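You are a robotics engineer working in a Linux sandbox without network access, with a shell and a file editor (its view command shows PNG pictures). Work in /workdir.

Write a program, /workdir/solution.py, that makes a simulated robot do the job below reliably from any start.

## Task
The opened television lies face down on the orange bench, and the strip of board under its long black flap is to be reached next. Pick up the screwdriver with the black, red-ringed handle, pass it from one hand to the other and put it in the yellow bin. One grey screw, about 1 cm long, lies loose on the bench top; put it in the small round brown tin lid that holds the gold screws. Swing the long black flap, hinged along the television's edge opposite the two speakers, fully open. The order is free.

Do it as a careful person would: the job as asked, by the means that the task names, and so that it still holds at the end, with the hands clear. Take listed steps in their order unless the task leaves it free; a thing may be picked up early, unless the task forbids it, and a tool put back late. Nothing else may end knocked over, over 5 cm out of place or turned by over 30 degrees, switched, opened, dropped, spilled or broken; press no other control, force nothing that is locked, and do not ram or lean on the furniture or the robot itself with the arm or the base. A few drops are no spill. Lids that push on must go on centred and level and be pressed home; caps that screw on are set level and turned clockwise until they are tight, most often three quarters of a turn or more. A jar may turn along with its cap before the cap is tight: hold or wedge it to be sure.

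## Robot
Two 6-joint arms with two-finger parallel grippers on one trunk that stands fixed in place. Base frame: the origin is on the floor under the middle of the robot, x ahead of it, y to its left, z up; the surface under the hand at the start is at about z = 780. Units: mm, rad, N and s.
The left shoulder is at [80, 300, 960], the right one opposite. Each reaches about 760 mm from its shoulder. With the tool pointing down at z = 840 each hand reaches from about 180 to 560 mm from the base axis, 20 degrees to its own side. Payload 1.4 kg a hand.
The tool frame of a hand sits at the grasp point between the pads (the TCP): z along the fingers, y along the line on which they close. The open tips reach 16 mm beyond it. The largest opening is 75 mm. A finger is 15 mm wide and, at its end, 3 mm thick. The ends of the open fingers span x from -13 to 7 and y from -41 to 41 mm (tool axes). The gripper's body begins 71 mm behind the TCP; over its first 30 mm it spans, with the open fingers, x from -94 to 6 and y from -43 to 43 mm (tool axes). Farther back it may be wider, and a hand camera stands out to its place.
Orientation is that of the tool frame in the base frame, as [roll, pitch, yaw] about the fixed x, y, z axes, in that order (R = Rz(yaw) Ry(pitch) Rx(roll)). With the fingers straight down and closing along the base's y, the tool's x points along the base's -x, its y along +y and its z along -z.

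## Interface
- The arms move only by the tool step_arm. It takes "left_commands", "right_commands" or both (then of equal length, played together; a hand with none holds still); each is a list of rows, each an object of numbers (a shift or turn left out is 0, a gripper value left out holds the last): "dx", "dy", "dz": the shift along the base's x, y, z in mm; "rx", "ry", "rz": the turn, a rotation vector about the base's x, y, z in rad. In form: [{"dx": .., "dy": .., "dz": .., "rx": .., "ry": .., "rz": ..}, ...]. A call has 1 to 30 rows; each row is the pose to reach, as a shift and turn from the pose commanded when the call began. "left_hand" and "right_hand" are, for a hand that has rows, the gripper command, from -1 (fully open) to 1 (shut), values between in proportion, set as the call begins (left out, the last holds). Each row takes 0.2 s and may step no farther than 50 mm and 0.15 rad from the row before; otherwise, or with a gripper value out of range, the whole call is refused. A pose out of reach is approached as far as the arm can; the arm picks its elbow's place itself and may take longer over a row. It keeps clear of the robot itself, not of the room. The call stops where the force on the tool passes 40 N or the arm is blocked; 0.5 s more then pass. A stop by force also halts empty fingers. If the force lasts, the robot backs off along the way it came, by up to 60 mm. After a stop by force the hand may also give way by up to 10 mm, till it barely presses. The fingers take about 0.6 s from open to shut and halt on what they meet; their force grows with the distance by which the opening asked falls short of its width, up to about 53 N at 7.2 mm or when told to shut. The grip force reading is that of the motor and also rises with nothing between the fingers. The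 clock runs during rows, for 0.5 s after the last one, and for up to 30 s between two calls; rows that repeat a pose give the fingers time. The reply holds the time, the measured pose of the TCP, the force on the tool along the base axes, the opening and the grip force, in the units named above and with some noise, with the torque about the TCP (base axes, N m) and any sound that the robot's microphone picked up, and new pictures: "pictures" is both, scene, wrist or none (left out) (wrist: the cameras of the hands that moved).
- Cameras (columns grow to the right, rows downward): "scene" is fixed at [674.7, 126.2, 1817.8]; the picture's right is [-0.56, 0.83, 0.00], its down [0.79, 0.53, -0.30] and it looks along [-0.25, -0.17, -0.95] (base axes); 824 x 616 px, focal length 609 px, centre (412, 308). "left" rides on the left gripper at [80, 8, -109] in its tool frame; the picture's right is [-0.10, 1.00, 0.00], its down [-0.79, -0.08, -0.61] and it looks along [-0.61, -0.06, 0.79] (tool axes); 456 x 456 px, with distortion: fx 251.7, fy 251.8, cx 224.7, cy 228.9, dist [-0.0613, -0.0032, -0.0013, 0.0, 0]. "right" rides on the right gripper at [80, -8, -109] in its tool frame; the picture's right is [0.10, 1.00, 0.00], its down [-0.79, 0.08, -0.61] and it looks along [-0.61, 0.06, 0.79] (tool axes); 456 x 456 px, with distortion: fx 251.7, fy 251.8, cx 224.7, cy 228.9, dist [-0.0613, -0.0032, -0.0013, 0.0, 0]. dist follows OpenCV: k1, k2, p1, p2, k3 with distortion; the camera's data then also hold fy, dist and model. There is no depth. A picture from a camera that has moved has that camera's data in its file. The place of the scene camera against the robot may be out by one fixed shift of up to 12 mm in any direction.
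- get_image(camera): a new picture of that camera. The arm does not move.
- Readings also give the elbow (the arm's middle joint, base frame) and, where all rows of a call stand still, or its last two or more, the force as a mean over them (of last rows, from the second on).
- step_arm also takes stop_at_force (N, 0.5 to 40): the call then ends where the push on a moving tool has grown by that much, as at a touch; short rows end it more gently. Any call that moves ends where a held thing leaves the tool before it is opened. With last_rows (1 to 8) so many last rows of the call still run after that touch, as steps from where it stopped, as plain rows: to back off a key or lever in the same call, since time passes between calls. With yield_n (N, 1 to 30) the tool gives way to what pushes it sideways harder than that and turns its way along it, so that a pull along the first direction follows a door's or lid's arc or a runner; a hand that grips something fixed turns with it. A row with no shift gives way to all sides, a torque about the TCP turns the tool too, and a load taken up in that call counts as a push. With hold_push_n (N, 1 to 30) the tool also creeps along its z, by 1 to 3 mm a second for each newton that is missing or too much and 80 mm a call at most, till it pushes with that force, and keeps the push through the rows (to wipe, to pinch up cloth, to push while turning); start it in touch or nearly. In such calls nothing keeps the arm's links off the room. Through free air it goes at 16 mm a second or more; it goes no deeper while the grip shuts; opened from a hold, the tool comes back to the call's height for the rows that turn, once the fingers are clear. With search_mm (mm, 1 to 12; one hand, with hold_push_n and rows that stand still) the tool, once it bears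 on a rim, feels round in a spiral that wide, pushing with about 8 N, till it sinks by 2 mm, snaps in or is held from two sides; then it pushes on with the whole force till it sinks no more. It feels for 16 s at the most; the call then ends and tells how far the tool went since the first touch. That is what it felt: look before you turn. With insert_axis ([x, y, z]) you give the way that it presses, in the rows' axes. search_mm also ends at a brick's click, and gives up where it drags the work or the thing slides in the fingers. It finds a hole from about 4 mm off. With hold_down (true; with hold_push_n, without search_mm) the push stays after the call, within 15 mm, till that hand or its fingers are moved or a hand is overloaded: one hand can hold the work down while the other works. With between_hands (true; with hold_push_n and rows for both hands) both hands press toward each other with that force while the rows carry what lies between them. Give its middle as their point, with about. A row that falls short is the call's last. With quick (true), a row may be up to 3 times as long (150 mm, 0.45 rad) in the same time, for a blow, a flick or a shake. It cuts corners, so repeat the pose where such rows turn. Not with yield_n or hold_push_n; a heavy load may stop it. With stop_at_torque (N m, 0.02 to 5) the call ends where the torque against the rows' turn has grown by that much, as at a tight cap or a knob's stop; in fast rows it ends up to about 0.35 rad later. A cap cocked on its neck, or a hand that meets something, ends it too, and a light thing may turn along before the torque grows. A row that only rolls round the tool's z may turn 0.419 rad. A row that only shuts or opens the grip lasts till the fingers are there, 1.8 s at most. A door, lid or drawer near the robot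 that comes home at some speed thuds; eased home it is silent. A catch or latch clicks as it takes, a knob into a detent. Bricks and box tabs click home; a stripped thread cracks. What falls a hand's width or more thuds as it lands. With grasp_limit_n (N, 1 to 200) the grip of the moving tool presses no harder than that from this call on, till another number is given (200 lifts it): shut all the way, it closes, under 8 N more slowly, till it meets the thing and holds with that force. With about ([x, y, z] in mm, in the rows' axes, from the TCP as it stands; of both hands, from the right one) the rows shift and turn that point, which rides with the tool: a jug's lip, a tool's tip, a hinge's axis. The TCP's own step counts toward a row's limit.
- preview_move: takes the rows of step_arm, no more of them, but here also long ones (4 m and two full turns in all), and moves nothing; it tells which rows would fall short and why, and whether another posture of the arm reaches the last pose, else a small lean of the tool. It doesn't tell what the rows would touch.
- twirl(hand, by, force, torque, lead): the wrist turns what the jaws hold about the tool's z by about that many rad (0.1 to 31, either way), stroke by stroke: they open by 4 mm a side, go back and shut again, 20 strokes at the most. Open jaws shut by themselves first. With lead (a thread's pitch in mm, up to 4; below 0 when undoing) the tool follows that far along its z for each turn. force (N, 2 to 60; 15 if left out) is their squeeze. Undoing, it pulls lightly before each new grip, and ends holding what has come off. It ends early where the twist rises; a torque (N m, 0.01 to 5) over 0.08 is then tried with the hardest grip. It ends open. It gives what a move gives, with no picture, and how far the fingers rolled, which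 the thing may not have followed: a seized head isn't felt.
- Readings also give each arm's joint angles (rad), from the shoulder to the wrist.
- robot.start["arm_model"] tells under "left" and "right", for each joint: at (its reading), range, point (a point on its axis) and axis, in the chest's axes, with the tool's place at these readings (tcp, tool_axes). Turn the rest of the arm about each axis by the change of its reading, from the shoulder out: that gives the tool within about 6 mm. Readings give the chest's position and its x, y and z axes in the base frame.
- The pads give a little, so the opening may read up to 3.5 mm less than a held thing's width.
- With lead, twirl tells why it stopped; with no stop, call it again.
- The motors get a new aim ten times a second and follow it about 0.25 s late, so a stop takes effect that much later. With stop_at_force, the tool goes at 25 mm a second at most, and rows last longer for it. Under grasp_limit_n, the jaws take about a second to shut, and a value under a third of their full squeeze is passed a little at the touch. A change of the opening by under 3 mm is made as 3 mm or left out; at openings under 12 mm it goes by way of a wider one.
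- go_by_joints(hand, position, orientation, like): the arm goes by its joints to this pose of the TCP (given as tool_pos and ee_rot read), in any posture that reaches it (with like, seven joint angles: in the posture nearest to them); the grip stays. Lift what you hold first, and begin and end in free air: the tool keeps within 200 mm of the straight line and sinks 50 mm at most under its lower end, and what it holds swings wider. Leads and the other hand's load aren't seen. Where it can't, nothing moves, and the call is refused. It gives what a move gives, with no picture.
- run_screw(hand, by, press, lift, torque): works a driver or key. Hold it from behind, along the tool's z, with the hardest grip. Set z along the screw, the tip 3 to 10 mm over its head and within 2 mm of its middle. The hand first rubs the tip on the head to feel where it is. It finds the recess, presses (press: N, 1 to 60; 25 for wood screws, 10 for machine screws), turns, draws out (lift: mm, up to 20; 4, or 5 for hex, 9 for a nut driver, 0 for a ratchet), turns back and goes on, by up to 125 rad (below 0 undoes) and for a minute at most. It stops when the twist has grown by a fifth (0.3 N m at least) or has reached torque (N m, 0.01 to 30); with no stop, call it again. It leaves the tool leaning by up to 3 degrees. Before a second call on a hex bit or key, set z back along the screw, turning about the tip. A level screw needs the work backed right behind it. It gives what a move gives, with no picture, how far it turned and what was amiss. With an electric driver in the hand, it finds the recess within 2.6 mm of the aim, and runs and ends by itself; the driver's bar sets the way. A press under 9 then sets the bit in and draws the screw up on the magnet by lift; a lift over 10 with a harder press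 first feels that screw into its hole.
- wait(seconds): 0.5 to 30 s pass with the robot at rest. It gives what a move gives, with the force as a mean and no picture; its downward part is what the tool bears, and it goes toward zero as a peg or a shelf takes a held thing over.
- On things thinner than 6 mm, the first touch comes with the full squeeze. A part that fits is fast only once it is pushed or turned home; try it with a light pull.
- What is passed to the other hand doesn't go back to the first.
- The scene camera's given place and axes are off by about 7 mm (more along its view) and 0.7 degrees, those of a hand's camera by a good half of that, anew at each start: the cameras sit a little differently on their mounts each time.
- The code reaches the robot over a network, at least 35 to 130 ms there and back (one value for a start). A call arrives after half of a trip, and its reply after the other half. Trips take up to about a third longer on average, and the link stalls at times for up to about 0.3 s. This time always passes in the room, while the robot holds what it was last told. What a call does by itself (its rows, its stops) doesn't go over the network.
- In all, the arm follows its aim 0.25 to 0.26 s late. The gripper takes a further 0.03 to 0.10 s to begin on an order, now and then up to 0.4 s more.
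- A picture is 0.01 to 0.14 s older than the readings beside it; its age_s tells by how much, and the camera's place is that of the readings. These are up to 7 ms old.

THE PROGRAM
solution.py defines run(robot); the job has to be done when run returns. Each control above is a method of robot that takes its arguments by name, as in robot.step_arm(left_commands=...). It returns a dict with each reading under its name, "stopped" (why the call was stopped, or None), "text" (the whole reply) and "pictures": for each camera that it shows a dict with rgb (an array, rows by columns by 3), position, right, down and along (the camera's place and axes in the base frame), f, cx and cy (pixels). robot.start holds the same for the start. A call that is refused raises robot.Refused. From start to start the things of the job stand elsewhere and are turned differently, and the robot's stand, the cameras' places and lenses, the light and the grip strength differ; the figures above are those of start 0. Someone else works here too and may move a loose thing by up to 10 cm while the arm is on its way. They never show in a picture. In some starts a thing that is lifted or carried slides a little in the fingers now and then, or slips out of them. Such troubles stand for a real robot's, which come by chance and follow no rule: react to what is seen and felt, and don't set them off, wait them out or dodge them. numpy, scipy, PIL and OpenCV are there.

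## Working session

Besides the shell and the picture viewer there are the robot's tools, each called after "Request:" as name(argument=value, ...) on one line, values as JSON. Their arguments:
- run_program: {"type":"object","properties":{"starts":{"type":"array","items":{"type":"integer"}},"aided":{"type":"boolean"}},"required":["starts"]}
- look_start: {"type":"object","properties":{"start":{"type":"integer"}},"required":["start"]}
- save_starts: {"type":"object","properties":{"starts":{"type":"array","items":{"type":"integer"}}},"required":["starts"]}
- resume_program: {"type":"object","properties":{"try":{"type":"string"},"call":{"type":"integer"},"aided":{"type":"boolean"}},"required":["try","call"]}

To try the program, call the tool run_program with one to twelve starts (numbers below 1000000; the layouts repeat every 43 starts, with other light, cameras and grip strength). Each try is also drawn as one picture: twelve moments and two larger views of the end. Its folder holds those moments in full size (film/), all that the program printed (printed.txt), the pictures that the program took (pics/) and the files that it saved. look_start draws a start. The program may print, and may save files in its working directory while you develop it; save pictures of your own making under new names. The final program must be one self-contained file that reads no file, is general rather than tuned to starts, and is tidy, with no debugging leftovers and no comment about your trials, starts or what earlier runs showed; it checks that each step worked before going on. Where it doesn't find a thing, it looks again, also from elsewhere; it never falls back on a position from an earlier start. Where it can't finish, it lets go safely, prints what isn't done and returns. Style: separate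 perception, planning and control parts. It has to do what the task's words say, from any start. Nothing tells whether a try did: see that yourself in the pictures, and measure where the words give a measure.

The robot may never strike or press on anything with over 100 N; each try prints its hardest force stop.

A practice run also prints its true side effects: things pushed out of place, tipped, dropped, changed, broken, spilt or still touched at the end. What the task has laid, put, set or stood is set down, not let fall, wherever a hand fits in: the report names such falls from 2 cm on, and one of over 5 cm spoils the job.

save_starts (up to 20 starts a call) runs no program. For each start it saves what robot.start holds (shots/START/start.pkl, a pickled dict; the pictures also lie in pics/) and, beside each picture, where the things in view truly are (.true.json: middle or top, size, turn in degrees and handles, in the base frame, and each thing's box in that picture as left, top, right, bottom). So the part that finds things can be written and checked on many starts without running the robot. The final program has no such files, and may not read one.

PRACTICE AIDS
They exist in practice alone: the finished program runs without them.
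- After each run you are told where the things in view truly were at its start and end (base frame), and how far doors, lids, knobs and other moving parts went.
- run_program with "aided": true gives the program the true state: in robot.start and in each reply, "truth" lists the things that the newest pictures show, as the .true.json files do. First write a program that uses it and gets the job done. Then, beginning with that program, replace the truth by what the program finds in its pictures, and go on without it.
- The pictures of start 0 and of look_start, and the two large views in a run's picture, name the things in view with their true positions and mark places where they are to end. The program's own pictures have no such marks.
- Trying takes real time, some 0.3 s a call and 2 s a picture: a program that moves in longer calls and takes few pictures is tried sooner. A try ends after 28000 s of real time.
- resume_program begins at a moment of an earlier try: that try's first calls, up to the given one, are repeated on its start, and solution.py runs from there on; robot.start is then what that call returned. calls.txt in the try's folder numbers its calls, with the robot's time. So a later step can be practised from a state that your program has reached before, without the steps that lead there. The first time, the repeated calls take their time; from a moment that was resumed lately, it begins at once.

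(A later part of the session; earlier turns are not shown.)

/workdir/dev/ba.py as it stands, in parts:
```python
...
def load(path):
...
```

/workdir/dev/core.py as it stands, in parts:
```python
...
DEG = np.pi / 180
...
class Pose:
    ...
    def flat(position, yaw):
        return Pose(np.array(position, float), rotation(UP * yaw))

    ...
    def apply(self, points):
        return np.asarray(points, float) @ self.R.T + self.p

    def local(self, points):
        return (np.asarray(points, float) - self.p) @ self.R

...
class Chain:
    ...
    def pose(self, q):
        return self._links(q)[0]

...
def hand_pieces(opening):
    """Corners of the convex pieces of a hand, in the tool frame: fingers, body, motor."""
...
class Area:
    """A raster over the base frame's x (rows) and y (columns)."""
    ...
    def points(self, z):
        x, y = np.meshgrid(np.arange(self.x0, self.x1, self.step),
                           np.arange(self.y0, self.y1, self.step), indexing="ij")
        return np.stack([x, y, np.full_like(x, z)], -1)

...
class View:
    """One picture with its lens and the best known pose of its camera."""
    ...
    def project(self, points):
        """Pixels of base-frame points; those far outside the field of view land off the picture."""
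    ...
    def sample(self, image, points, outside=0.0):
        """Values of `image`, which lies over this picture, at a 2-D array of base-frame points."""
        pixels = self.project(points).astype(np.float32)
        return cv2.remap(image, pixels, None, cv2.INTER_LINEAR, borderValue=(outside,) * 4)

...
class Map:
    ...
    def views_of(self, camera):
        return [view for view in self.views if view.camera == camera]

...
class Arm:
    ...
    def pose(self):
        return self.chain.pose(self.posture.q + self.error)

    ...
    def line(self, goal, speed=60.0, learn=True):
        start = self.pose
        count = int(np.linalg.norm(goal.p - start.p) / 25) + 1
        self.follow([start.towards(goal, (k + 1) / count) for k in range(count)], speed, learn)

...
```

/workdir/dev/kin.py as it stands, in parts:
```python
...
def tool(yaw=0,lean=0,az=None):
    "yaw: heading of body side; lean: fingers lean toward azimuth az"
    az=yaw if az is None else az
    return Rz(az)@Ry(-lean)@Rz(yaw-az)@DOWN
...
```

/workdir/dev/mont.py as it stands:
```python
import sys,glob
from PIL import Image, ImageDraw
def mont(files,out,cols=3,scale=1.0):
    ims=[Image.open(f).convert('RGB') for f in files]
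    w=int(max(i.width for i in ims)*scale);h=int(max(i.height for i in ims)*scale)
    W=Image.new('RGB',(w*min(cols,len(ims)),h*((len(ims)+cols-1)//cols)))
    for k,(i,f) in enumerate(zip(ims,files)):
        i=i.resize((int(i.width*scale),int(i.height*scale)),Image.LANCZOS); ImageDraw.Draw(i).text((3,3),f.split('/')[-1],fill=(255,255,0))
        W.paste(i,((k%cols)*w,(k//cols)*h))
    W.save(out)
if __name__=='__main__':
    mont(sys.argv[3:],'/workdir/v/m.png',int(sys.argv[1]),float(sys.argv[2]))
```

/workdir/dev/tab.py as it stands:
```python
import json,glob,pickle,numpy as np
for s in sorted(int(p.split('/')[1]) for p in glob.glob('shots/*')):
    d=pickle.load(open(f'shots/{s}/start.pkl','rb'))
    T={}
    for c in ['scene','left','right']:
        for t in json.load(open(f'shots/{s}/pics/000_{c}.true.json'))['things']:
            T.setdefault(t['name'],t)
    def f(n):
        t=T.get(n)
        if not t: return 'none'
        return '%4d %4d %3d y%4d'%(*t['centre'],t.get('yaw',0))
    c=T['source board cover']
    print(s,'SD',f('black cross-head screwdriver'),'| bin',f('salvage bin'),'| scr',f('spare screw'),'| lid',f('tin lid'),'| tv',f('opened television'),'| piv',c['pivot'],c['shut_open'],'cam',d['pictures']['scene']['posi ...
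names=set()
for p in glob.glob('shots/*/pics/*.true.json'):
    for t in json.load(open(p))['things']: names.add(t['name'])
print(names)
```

View /workdir/start0/pics/000_scene.png

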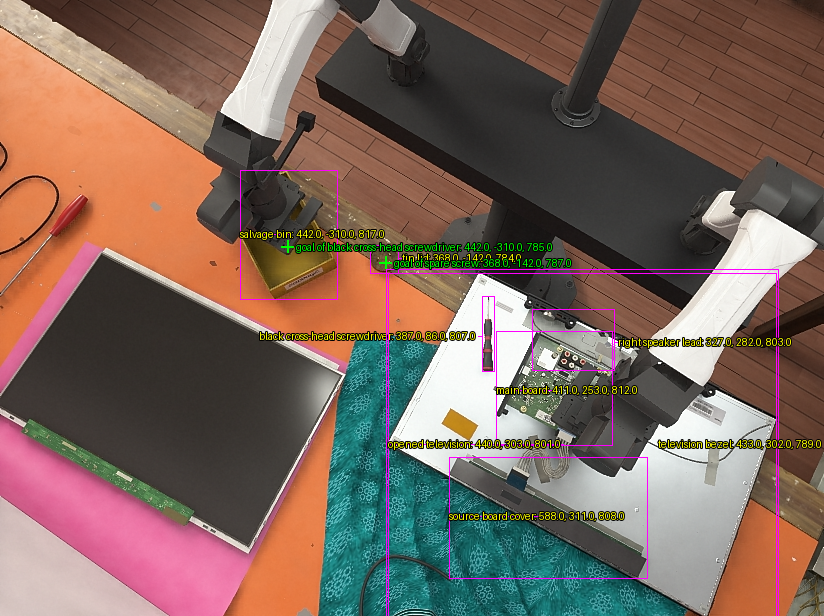

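```bash
cd /workdir && ls runs runs/008_start9 runs/008_start9/pics && python3 dev/mont.py 5 0.7 runs/008_start9/pics/*right.png && python3 dev/tab.py | head -40
```

```text
runs:
003_start0
004_start5
005_start1
005_start6
006_start21
007_start1
008_start15
008_start16
008_start25
008_start3
008_start7
008_start8
008_start9

runs/008_start9:
calls.txt
film
film.png
log.pkl
pics
printed.txt
solution.py

runs/008_start9/pics:
000_left.json
000_left.png
000_right.json
000_right.png
000_scene.json
000_scene.png
006_scene.json
006_scene.png
008_right.json
008_right.png
011_right.json
011_right.png
013_right.json
013_right.png
016_right.json
016_right.png
018_right.json
018_right.png
021_right.json
021_right.png
023_right.json
023_right.png
026_right.json
026_right.png
030_left.json
030_left.png
032_left.json
032_left.png
035_left.json
035_left.png
037_left.json
037_left.png
040_left.json
040_left.png
042_left.json
042_left.png
0 SD  387   86 807 y-150 | bin  442 -310 817 y 153 | scr  450  -56 784 y-144 | lid  368 -142 784 y -66 | tv  440  303 801 y -85 | piv [604.0, 316.0, 804.0] [0.0, 130.0] cam [ 674.7  126.2 1817.8] 608.6
1 SD  487  -14 807 y-150 | bin  514 -390 817 y -22 | scr  426 -234 784 y-177 | lid  621 -243 784 y  77 | tv none | piv [704.0, 216.0, 804.0] [0.0, 130.0] cam [ 634.7  -63.6 1837.7] 747.8
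2 SD  437   36 807 y-150 | bin  486 -417 817 y  24 | scr  471 -111 784 y-147 | lid  534 -254 784 y  63 | tv none | piv [654.0, 266.0, 804.0] [0.0, 130.0] cam [ 591.6 -340.1 1851.9] 556.2
3 SD  437   36 807 y-150 | bin  448 -426 817 y 112 | scr  432 -267 784 y -75 | lid  572 -217 784 y  88 | tv none | piv [654.0, 266.0, 804.0] [0.0, 130.0] cam [ 451.6   13.2 2236. ] 682.5
4 SD  437   36 807 y-150 | bin  462 -365 817 y -94 | scr  458  -90 784 y -83 | lid  475 -253 784 y -98 | tv none | piv [654.0, 266.0, 804.0] [0.0, 130.0] cam [  35.9  173.3 2118.6] 846.2
5 SD  387  -14 807 y-150 | bin  408 -446 817 y  38 | scr  399 -139 784 y -49 | lid  412 -237 784 y -71 | tv none | piv [604.0, 216.0, 804.0] [0.0, 130.0] cam [ 616.3 -188.5 1846. ] 672.5
6 SD  437   36 807 y-150 | bin  450 -320 817 y   0 | scr none | lid  561 -331 784 y -14 | tv none | piv [654.0, 266.0, 804.0] [0.0, 130.0] cam [ 441.6  225.6 1804.5] 593.9
7 SD  437   36 807 y-150 | bin  484 -406 817 y  47 | scr  425 -215 784 y  38 | lid  504 -230 784 y 176 | tv none | piv [654.0, 266.0, 804.0] [0.0, 130.0] cam [ 384.  -156.8 1885.6] 665.5
8 SD  437  -14 807 y-150 | bin  448 -408 817 y  21 | scr  396 -166 784 y-113 | lid  433 -243 784 y  77 | tv none | piv [654.0, 216.0, 804.0] [0.0, 130.0] cam [ 603.7  -27.2 1836.1] 662.0
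9 SD  487   86 807 y-150 | bin  454 -296 817 y   0 | scr none | lid  582 -147 784 y -90 | tv none | piv [704.0, 316.0, 804.0] [0.0, 130.0] cam [ 194.1  -70.9 1838.7] 846.2
10 SD  437   86 807 y-150 | bin  459 -364 817 y  -4 | scr  366  -76 784 y-145 | lid  567 -151 784 y 169 | tv none | piv [654.0, 316.0, 804.0] [0.0, 130.0] cam [ 609.2 -154.5 1872.4] 663.1
11 SD  487   86 807 y-150 | bin  474 -310 817 y 154 | scr  417  -76 784 y 178 | lid  554 -142 784 y  -5 | tv none | piv [704.0, 316.0, 804.0] [0.0, 130.0] cam [ 256.    81.6 1853.9] 667.4
12 SD  387   36 807 y-150 | bin  458 -436 817 y-162 | scr  457 -116 784 y 174 | lid  376 -191 784 y  11 | tv  440  253 801 y -85 | piv [604.0, 266.0, 804.0] [0.0, 130.0] cam [ 250.4 -165.4 1902.4] 641.7
13 SD  437   36 807 y-150 | bin  481 -331 817 y  37 | scr none | lid  465 -179 784 y-179 | tv none | piv [654.0, 266.0, 804.0] [0.0, 130.0] cam [ 350.4 -380.7 2171.2] 801.2
14 SD  437   36 807 y-150 | bin  499 -361 817 y 119 | scr  403  -87 784 y 160 | lid  566 -218 784 y 119 | tv none | piv [654.0, 266.0, 804.0] [0.0, 130.0] cam [ 318.3 -259.1 1845.5] 713.7
15 SD  437  -14 807 y-150 | bin  454 -444 817 y-100 | scr  442 -317 784 y  -9 | lid  575 -244 784 y   0 | tv none | piv [654.0, 216.0, 804.0] [0.0, 130.0] cam [ 540.5 -382.  2177.2] 745.1
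16 SD  437   86 807 y-150 | bin  518 -364 817 y-169 | scr none | lid  558 -208 784 y-172 | tv none | piv [654.0, 316.0, 804.0] [0.0, 130.0] cam [ 497.3 -314.6 1858.6] 550.4
17 SD  437   86 807 y-150 | bin  491 -349 817 y-166 | scr  370  -96 784 y  56 | lid  575 -175 784 y -76 | tv none | piv [654.0, 316.0, 804.0] [0.0, 130.0] cam [ 320.9 -372.4 1826.3] 557.7
18 SD  437  -14 807 y-150 | bin  440 -447 817 y 174 | scr  425 -122 784 y -41 | lid  494 -282 784 y  -9 | tv none | piv [654.0, 216.0, 804.0] [0.0, 130.0] cam [ 721.1 -123.  2183.3] 846.2
19 SD  437   86 807 y-150 | bin  515 -335 817 y  11 | scr  470  -34 784 y-177 | lid  570 -156 784 y  86 | tv none | piv [654.0, 316.0, 804.0] [0.0, 130.0] cam [ 355.9 -468.4 2158.8] 769.6
20 SD  437   86 807 y-150 | bin  500 -402 817 y-103 | scr none | lid  557 -198 784 y  71 | tv none | piv [654.0, 316.0, 804.0] [0.0, 130.0] cam [ 667.  -110.4 1874.8] 636.7
21 SD  487   86 807 y-150 | bin  478 -306 817 y  21 | scr  531  -48 784 y  35 | lid  613 -219 784 y  95 | tv none | piv [704.0, 316.0, 804.0] [0.0, 130.0] cam [ 472.3  177.6 1858.3] 737.7
22 SD  437   36 807 y-150 | bin  534 -353 817 y 176 | scr  417 -146 784 y 167 | lid  459 -182 784 y  90 | tv none | piv [654.0, 266.0, 804.0] [0.0, 130.0] cam [ 290.7 -310.3 2185.7] 846.2
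23 SD  487   86 807 y-150 | bin  539 -382 817 y-168 | scr  452  -14 784 y -68 | lid  585 -135 784 y  18 | tv none | piv [704.0, 316.0, 804.0] [0.0, 130.0] cam [ 518.4 -302.  1874.6] 544.0
24 SD  437   86 807 y-150 | bin  437 -390 817 y-166 | scr  370 -103 784 y -77 | lid  557 -139 784 y 117 | tv none | piv [654.0, 316.0, 804.0] [0.0, 130.0] cam [ 258.3 -359.3 1853.6] 508.7
25 SD  387   86 807 y-150 | bin  410 -233 817 y   5 | scr none | lid  524 -200 784 y 173 | tv  440  303 801 y -85 | piv [604.0, 316.0, 804.0] [0.0, 130.0] cam [ 320.5  -35.6 1838.2] 512.5
26 SD  387   36 807 y-150 | bin  374 -426 817 y  -9 | scr  435 -108 784 y-148 | lid  463 -282 784 y 120 | tv  440  253 801 y -85 | piv [604.0, 266.0, 804.0] [0.0, 130.0] cam [ 652.2  -95.7 1857.1] 666.8
27 SD  487   36 807 y-150 | bin  560 -352 817 y  24 | scr  493  -90 784 y 169 | lid  493 -181 784 y -11 | tv none | piv [704.0, 266.0, 804.0] [0.0, 130.0] cam [ 277.6 -302.3 1824.1] 685.7
28 SD  437   36 807 y-150 | bin  450 -320 817 y   0 | scr  411 -117 784 y -46 | lid  561 -282 784 y -74 | tv none | piv [654.0, 266.0, 804.0] [0.0, 130.0] cam [ 790.3 -472.5 1655.5] 652.6
29 SD  437   36 807 y-150 | bin  490 -388 817 y  84 | scr  393 -140 784 y -30 | lid  469 -245 784 y 156 | tv none | piv [654.0, 266.0, 804.0] [0.0, 130.0] cam [ 609.5 -189.1 1845.1] 565.9
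{'tape on the backlight lead', 'tape on the bracket', 'speaker lead plug', 'backlight lead plug', 'key and sensor board', 'left speaker', 'opened television', 'right speaker lead', 'left speaker lead', 'tin lid', 'key lead', 'television bezel', 'tape over the leads', 'main board', 'salvage bin', 'black cross-head screwdriver', 'key lead plug', 'board screw', 'backlight lead', 'source board cover', 'spare screw'}
```

View /workdir/v/m.png

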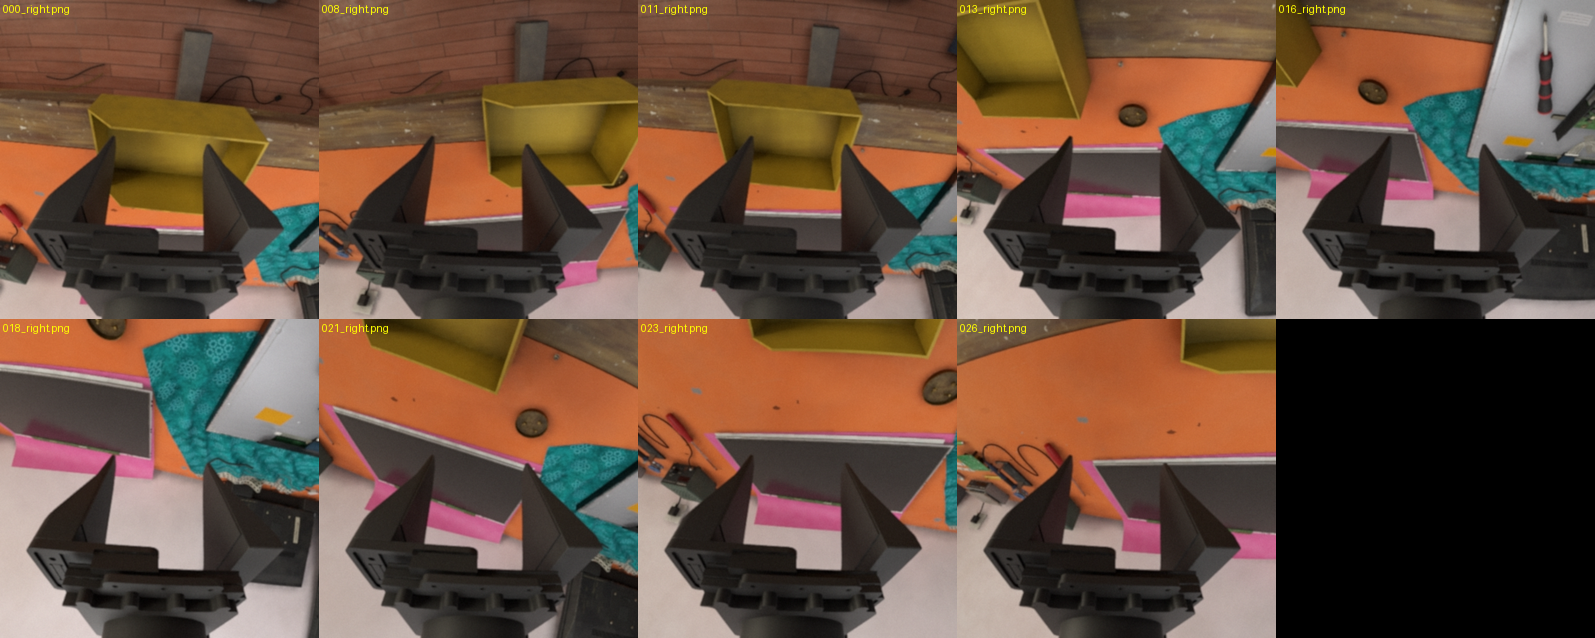

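View /workdir/runs/008_start9/pics/006_scene.png

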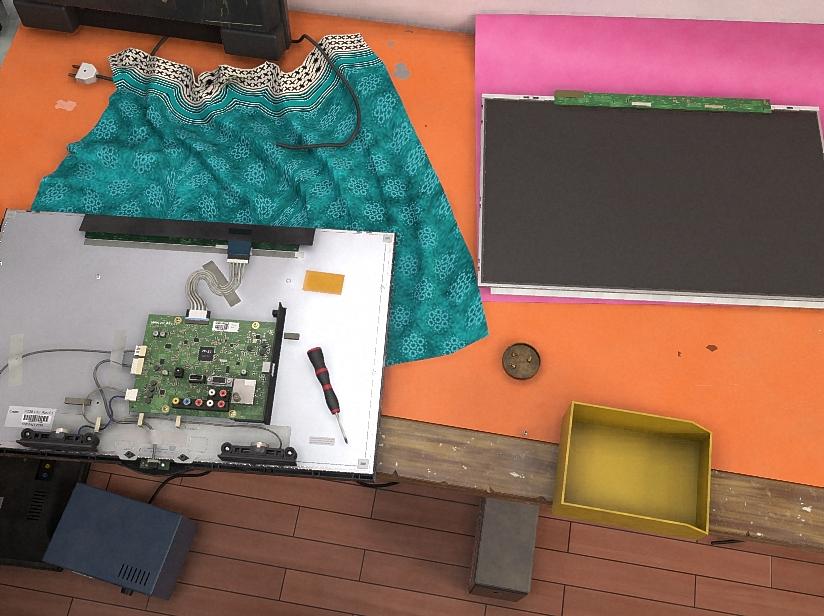

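```bash
cd /workdir && cat > dev/d1.py <<'E'
import sys,pickle; sys.path.insert(0,'/workdir/dev')
from core import *
import core
np.set_printoptions(precision=2,suppress=True,linewidth=170)
M,T=pickle.load(open('dev/map9.pkl','rb'))
ims=[]
for v in M.views[:10]:
    im=v.rgb.copy()
    k=v.features.landmarks>=0
    px=v.project(v.features.places[k])
    for p,l in zip(px,v.features.landmarks[k]):
        cv2.circle(im,tuple(map(int,p)),3,(0,255,0) if M.on_bench[l] else (0,255,255),1)
    print(v.camera,k.sum(),v.error if v.camera=='scene' else v.error/DEG)
    ims.append(cv2.resize(im,(456,456)))
while len(ims)%4: ims.append(ims[0]*0)
cv2.imwrite('v/m.png',np.vstack([np.hstack(ims[i:i+4]) for i in range(0,8,4)])[...,::-1])
E
python3 dev/d1.py
```

```text
scene 321 [ 12.28   8.83 -27.17  -0.    -0.02  -0.  ]
right 51 [ -0.48   1.59   2.     7.87 -12.2   -1.85]
right 51 [ -0.65   5.    -2.05   7.01 -10.55  -3.02]
right 53 [-0.6   1.55  1.08  6.44 -8.8  -3.44]
right 89 [-0.53  0.84  1.1   7.3  -9.16 -3.12]
right 111 [ 0.89  1.26  1.86  8.08 -9.74 -0.14]
right 12 [  0.37   4.6   -1.5    8.34 -11.33  -1.04]
right 0 [  0.53   1.34   1.68   8.17 -11.39  -2.79]
right 0 [  0.56   1.31   1.65   8.12 -11.4   -1.17]
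left 208 [ 0.1   0.51 -0.01 -0.16 -1.74  1.22]
```

View /workdir/v/m.png

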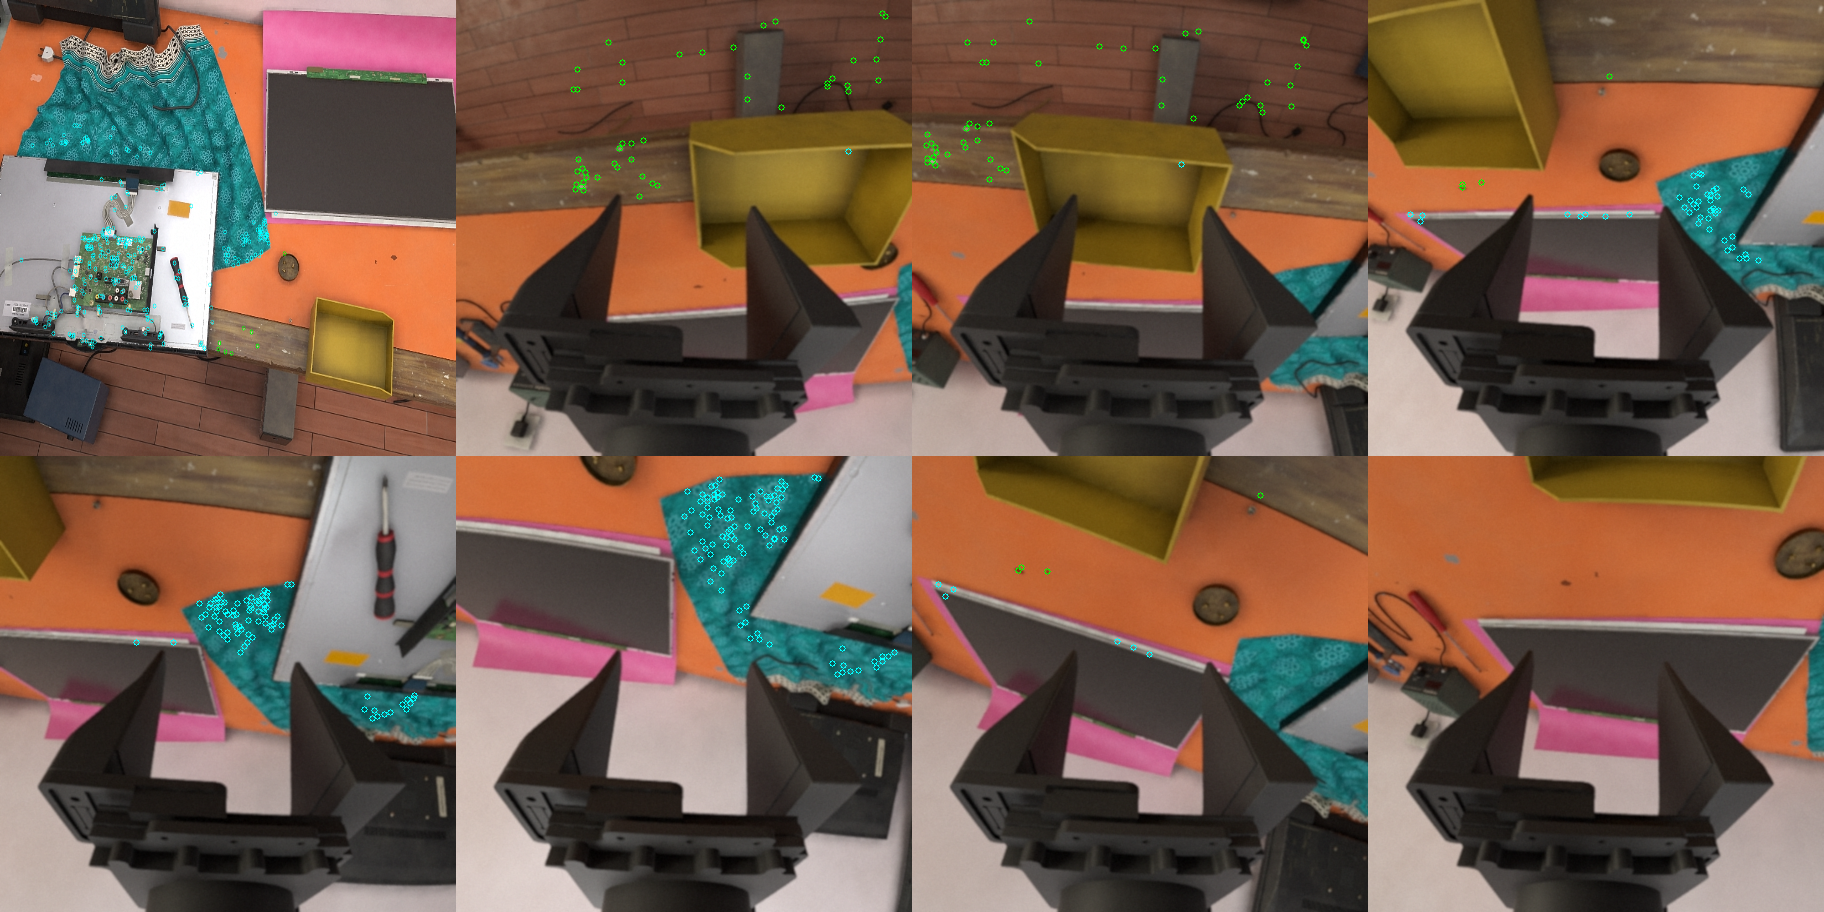

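```bash
cd /workdir && cat > dev/d2.py <<'E'
import sys,pickle; sys.path.insert(0,'/workdir/dev')
from core import *
ims=[]
A=Area(180,830,-660,640,4.0)
for s in range(30):
    st=pickle.load(open(f'shots/{s}/start.pkl','rb'))
    v=View('scene',st['pictures']['scene'])
    im=v.sample(cv2.blur(v.rgb,(2,2)),A.points(790))[::-1,::-1].copy()
    cv2.putText(im,str(s),(3,14),0,.5,(255,255,255))
    ims.append(im)
cv2.imwrite('v/m.png',np.vstack([np.hstack(ims[i:i+5]) for i in range(0,30,5)])[...,::-1])
E
python3 dev/d2.py
```

```text
(no output)
```

View /workdir/v/m.png

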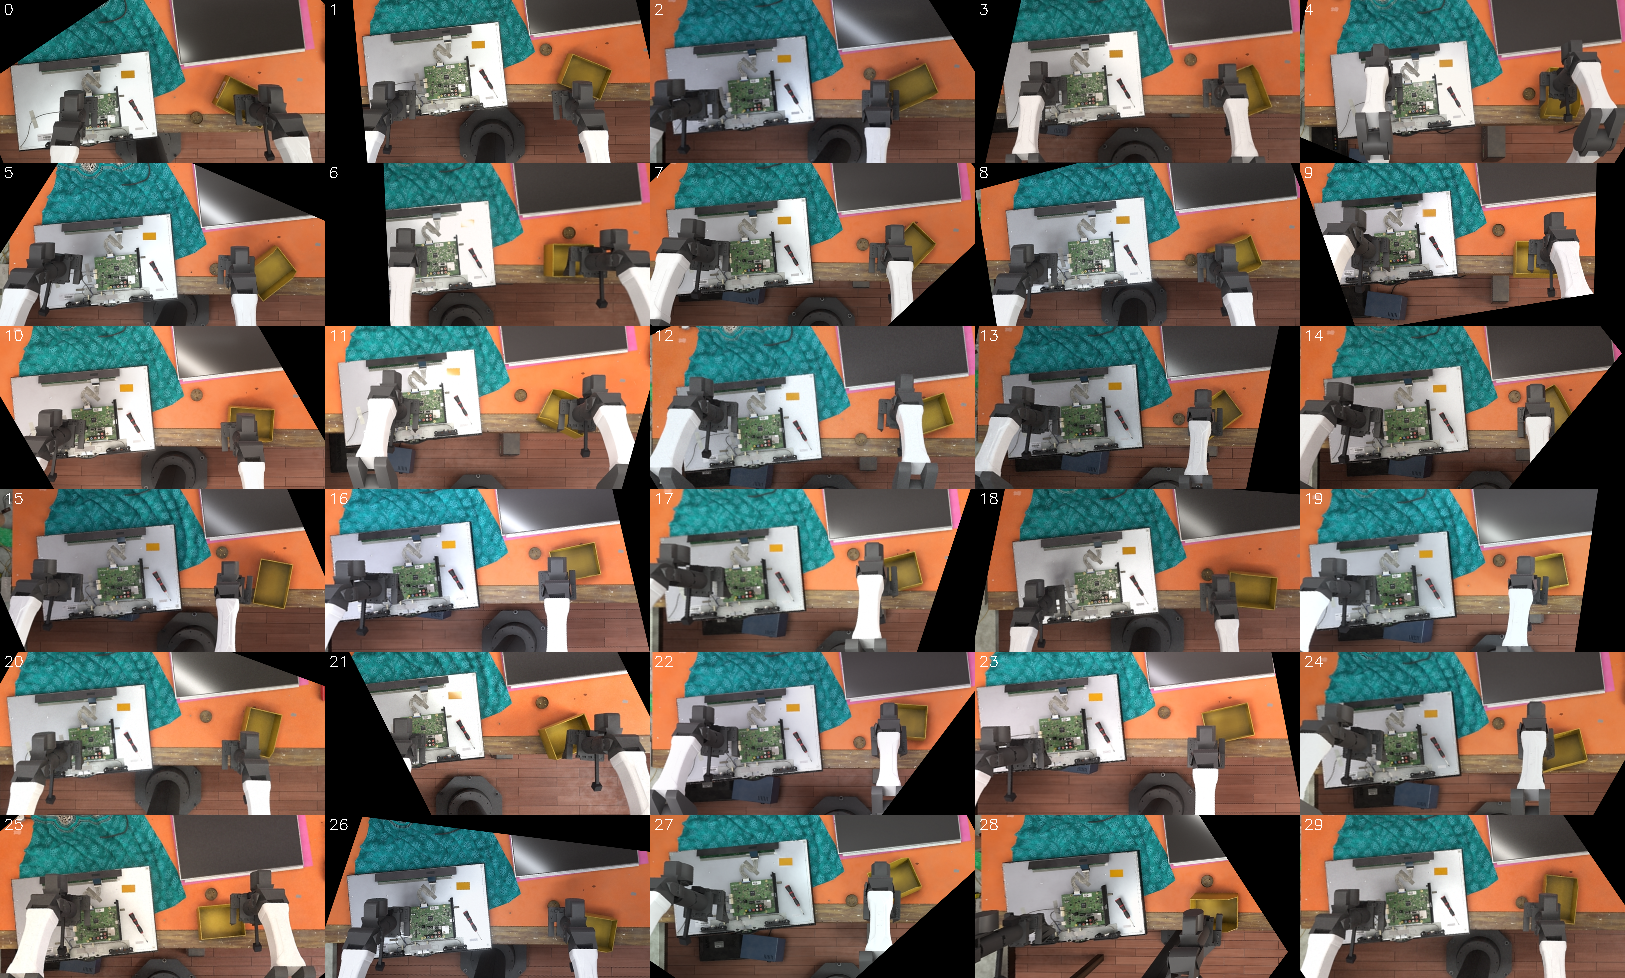

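```bash
cd /workdir && cat > dev/d2.py <<'E'
import sys,pickle; sys.path.insert(0,'/workdir/dev')
from core import *
ims=[]
for s,side in((1,'right'),(3,'right'),(9,'right'),(7,'left'),(16,'left'),(25,'left')):
    M,T=pickle.load(open(f'dev/map{s}.pkl','rb'))
    V=M.views_of(side); v=V[0]
    mx=np.max([w.rgb for w in V],0)
    x0,y0=130,175;k=4
    im=cv2.resize(np.clip(mx[y0:y0+90,x0:x0+200]*1.5,0,255).astype(np.uint8),None,fx=k,fy=k,interpolation=cv2.INTER_CUBIC)
    for p in hand_pieces(75)[:10]:
        h=cv2.convexHull(((v.project(v.tool.apply(p))-[x0,y0]+.5)*k-.5).astype(np.int32))
        cv2.polylines(im,[h],True,(0,255,0),1)
    ims.append(im)
cv2.imwrite('v/m.png',np.vstack([np.hstack(ims[i:i+2]) for i in range(0,6,2)])[...,::-1])
E
python3 dev/d2.py
```

```text
(no output)
```

View /workdir/v/m.png

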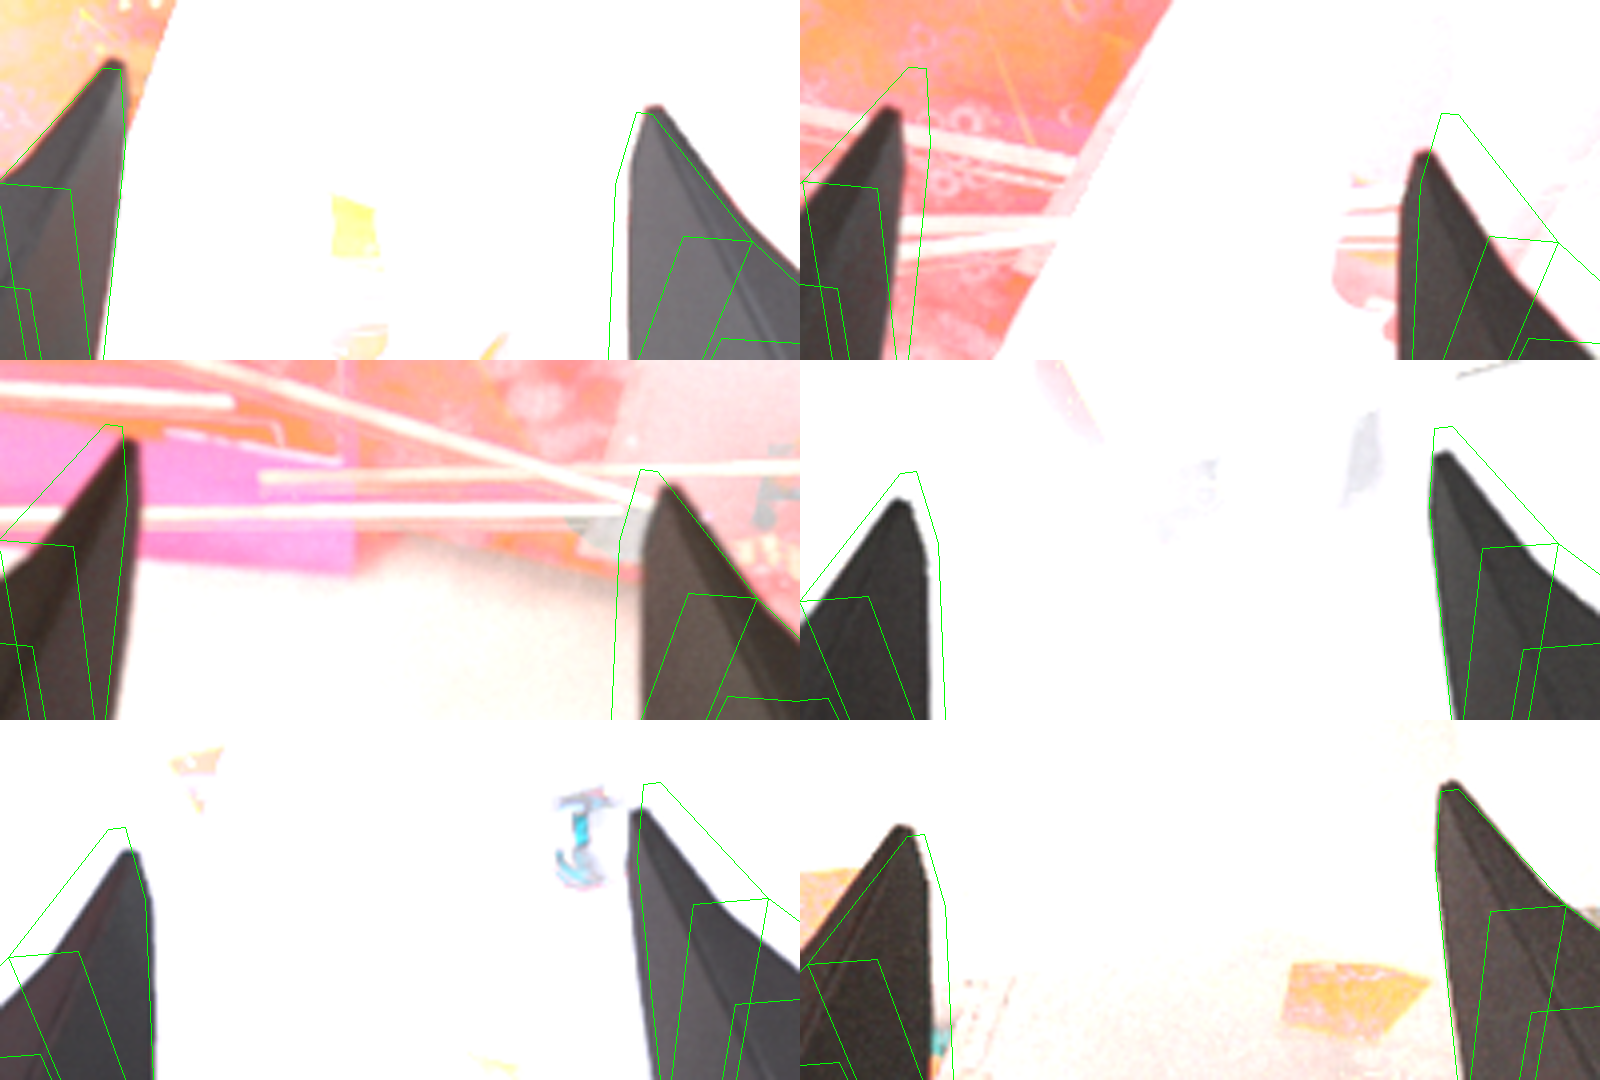

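```bash
cd /workdir && cat > dev/d2.py <<'E'
import sys,pickle; sys.path.insert(0,'/workdir/dev')
from core import *
ims=[]
for s in (7,25,16):
    M,T=pickle.load(open(f'dev/map{s}.pkl','rb'))
    t=T['black cross-head screwdriver']; 
    if s==7: print(t); print(T['salvage bin']); print(T.get('source board cover')); print(T['tin lid']); print(T['spare screw'])
    P=Pose.flat(t['centre'],-150*DEG)
    row=[]
    for v in M.views_of('left')[1:3]:
        A=Area(-25,25,-90,90,.22); p=A.points(0)[...,[1,0,2]]
        im=v.sample(v.rgb,P.apply(p))
        for u in range(-90,90,10): cv2.line(im,(int((u+90)/.22),0),(int((u+90)/.22),16 if u%50==0 else 8),(0,0,255))
        row.append(im)
    ims.append(np.hstack(row))
cv2.imwrite('v/m.png',np.vstack(ims)[...,::-1])
E
python3 dev/d2.py
```

```text
{'name': 'black cross-head screwdriver', 'centre': [437.0, 36.0, 807.0], 'size': [129.0, 19.0, 19.0], 'yaw': -150.0, 'tilt': 2, 'foot_top_z': [795.0, 818.0]}
{'name': 'salvage bin', 'centre': [484.0, -406.0, 817.0], 'size': [124.0, 176.0, 75.0], 'yaw': 47.0, 'tilt': 0, 'foot_top_z': [780.0, 855.0]}
{'name': 'source board cover', 'centre': [638.0, 261.0, 808.0], 'handles': [[622.0, 288.0, 812.0]], 'moves': 'turns', 'axis': [-0.1, 1.0, 0.0], 'pivot': [654.0, 266.0, 804.0], 'now': -0.0, 'shut_open': [0.0, 130.0]}
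{'name': 'tin lid', 'centre': [504.0, -230.0, 784.0], 'size': [50.0, 50.0, 9.0], 'yaw': 176.0, 'tilt': 0, 'foot_top_z': [780.0, 789.0]}
{'name': 'spare screw', 'centre': [425.0, -215.0, 784.0], 'size': [6.0, 6.0, 8.0], 'yaw': 38.0, 'tilt': 0, 'foot_top_z': [780.0, 788.0]}
```

View /workdir/v/m.png

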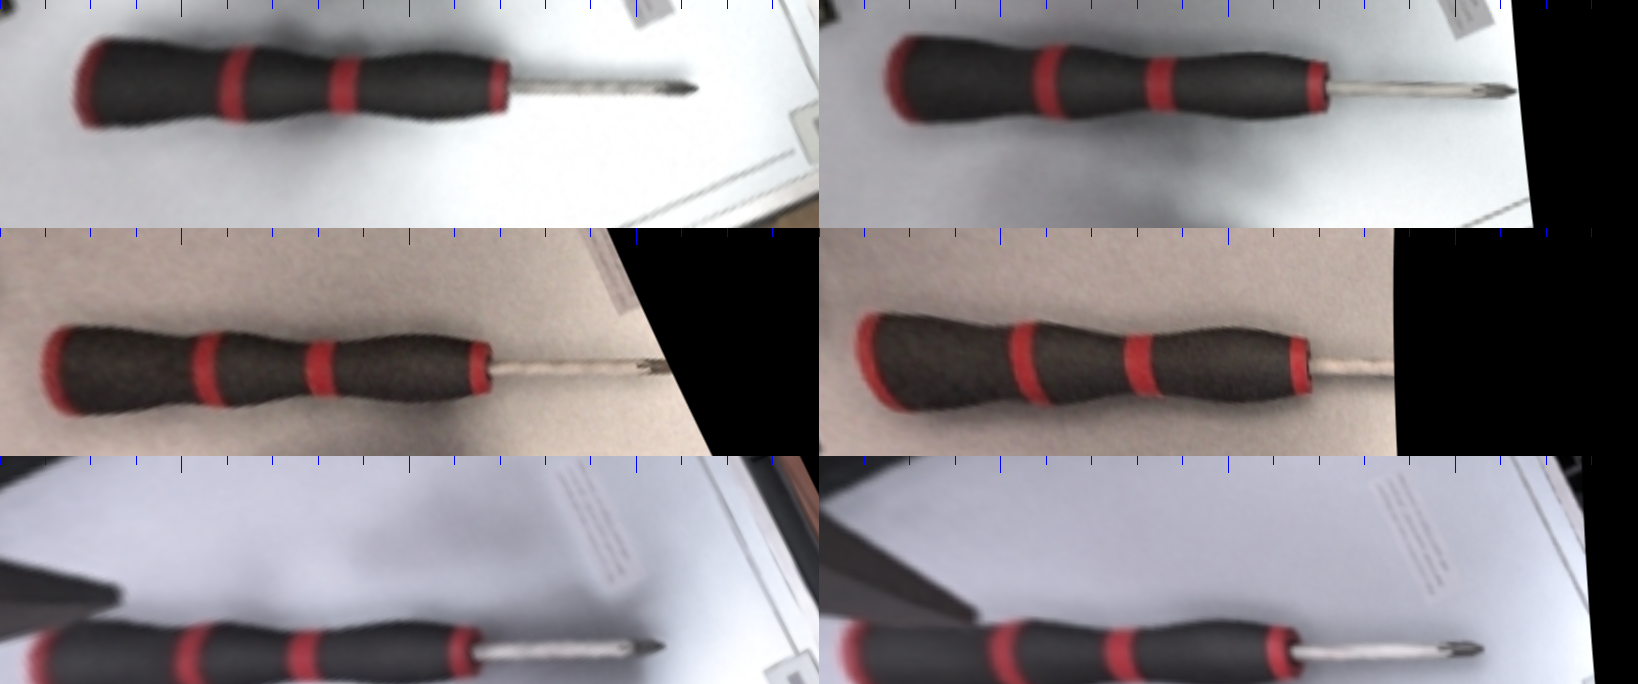

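```bash
cd /workdir && cat > dev/d2.py <<'E'
import sys,pickle; sys.path.insert(0,'/workdir/dev')
from core import *
ims=[]
for s in (7,25,3):
    M,T=pickle.load(open(f'dev/map{s}.pkl','rb'))
    t=T['source board cover']
    P=Pose.flat(t['pivot'],5*DEG)
    row=[]
    for v in [M.views[0]]+M.views_of('left')[3:6]:
        A=Area(-70,25,-190,190,.48); p=A.points(6)[::-1,::-1]
        im=v.sample(v.rgb,P.apply(np.ascontiguousarray(p)))
        for u in range(-70,25,10): cv2.line(im,(0,int((25-u)/.48)),(16 if u%50==0 else 8,int((25-u)/.48)),(255,0,0))
        cv2.putText(im,str(np.round(P.local(v.pose.p))),(20,15),0,.5,(255,0,255))
        row.append(im)
    ims+= [np.hstack(row[:2]),np.hstack(row[2:])]
cv2.imwrite('v/m.png',np.vstack(ims)[...,::-1])
E
python3 dev/d2.py
```

```text
(no output)
```

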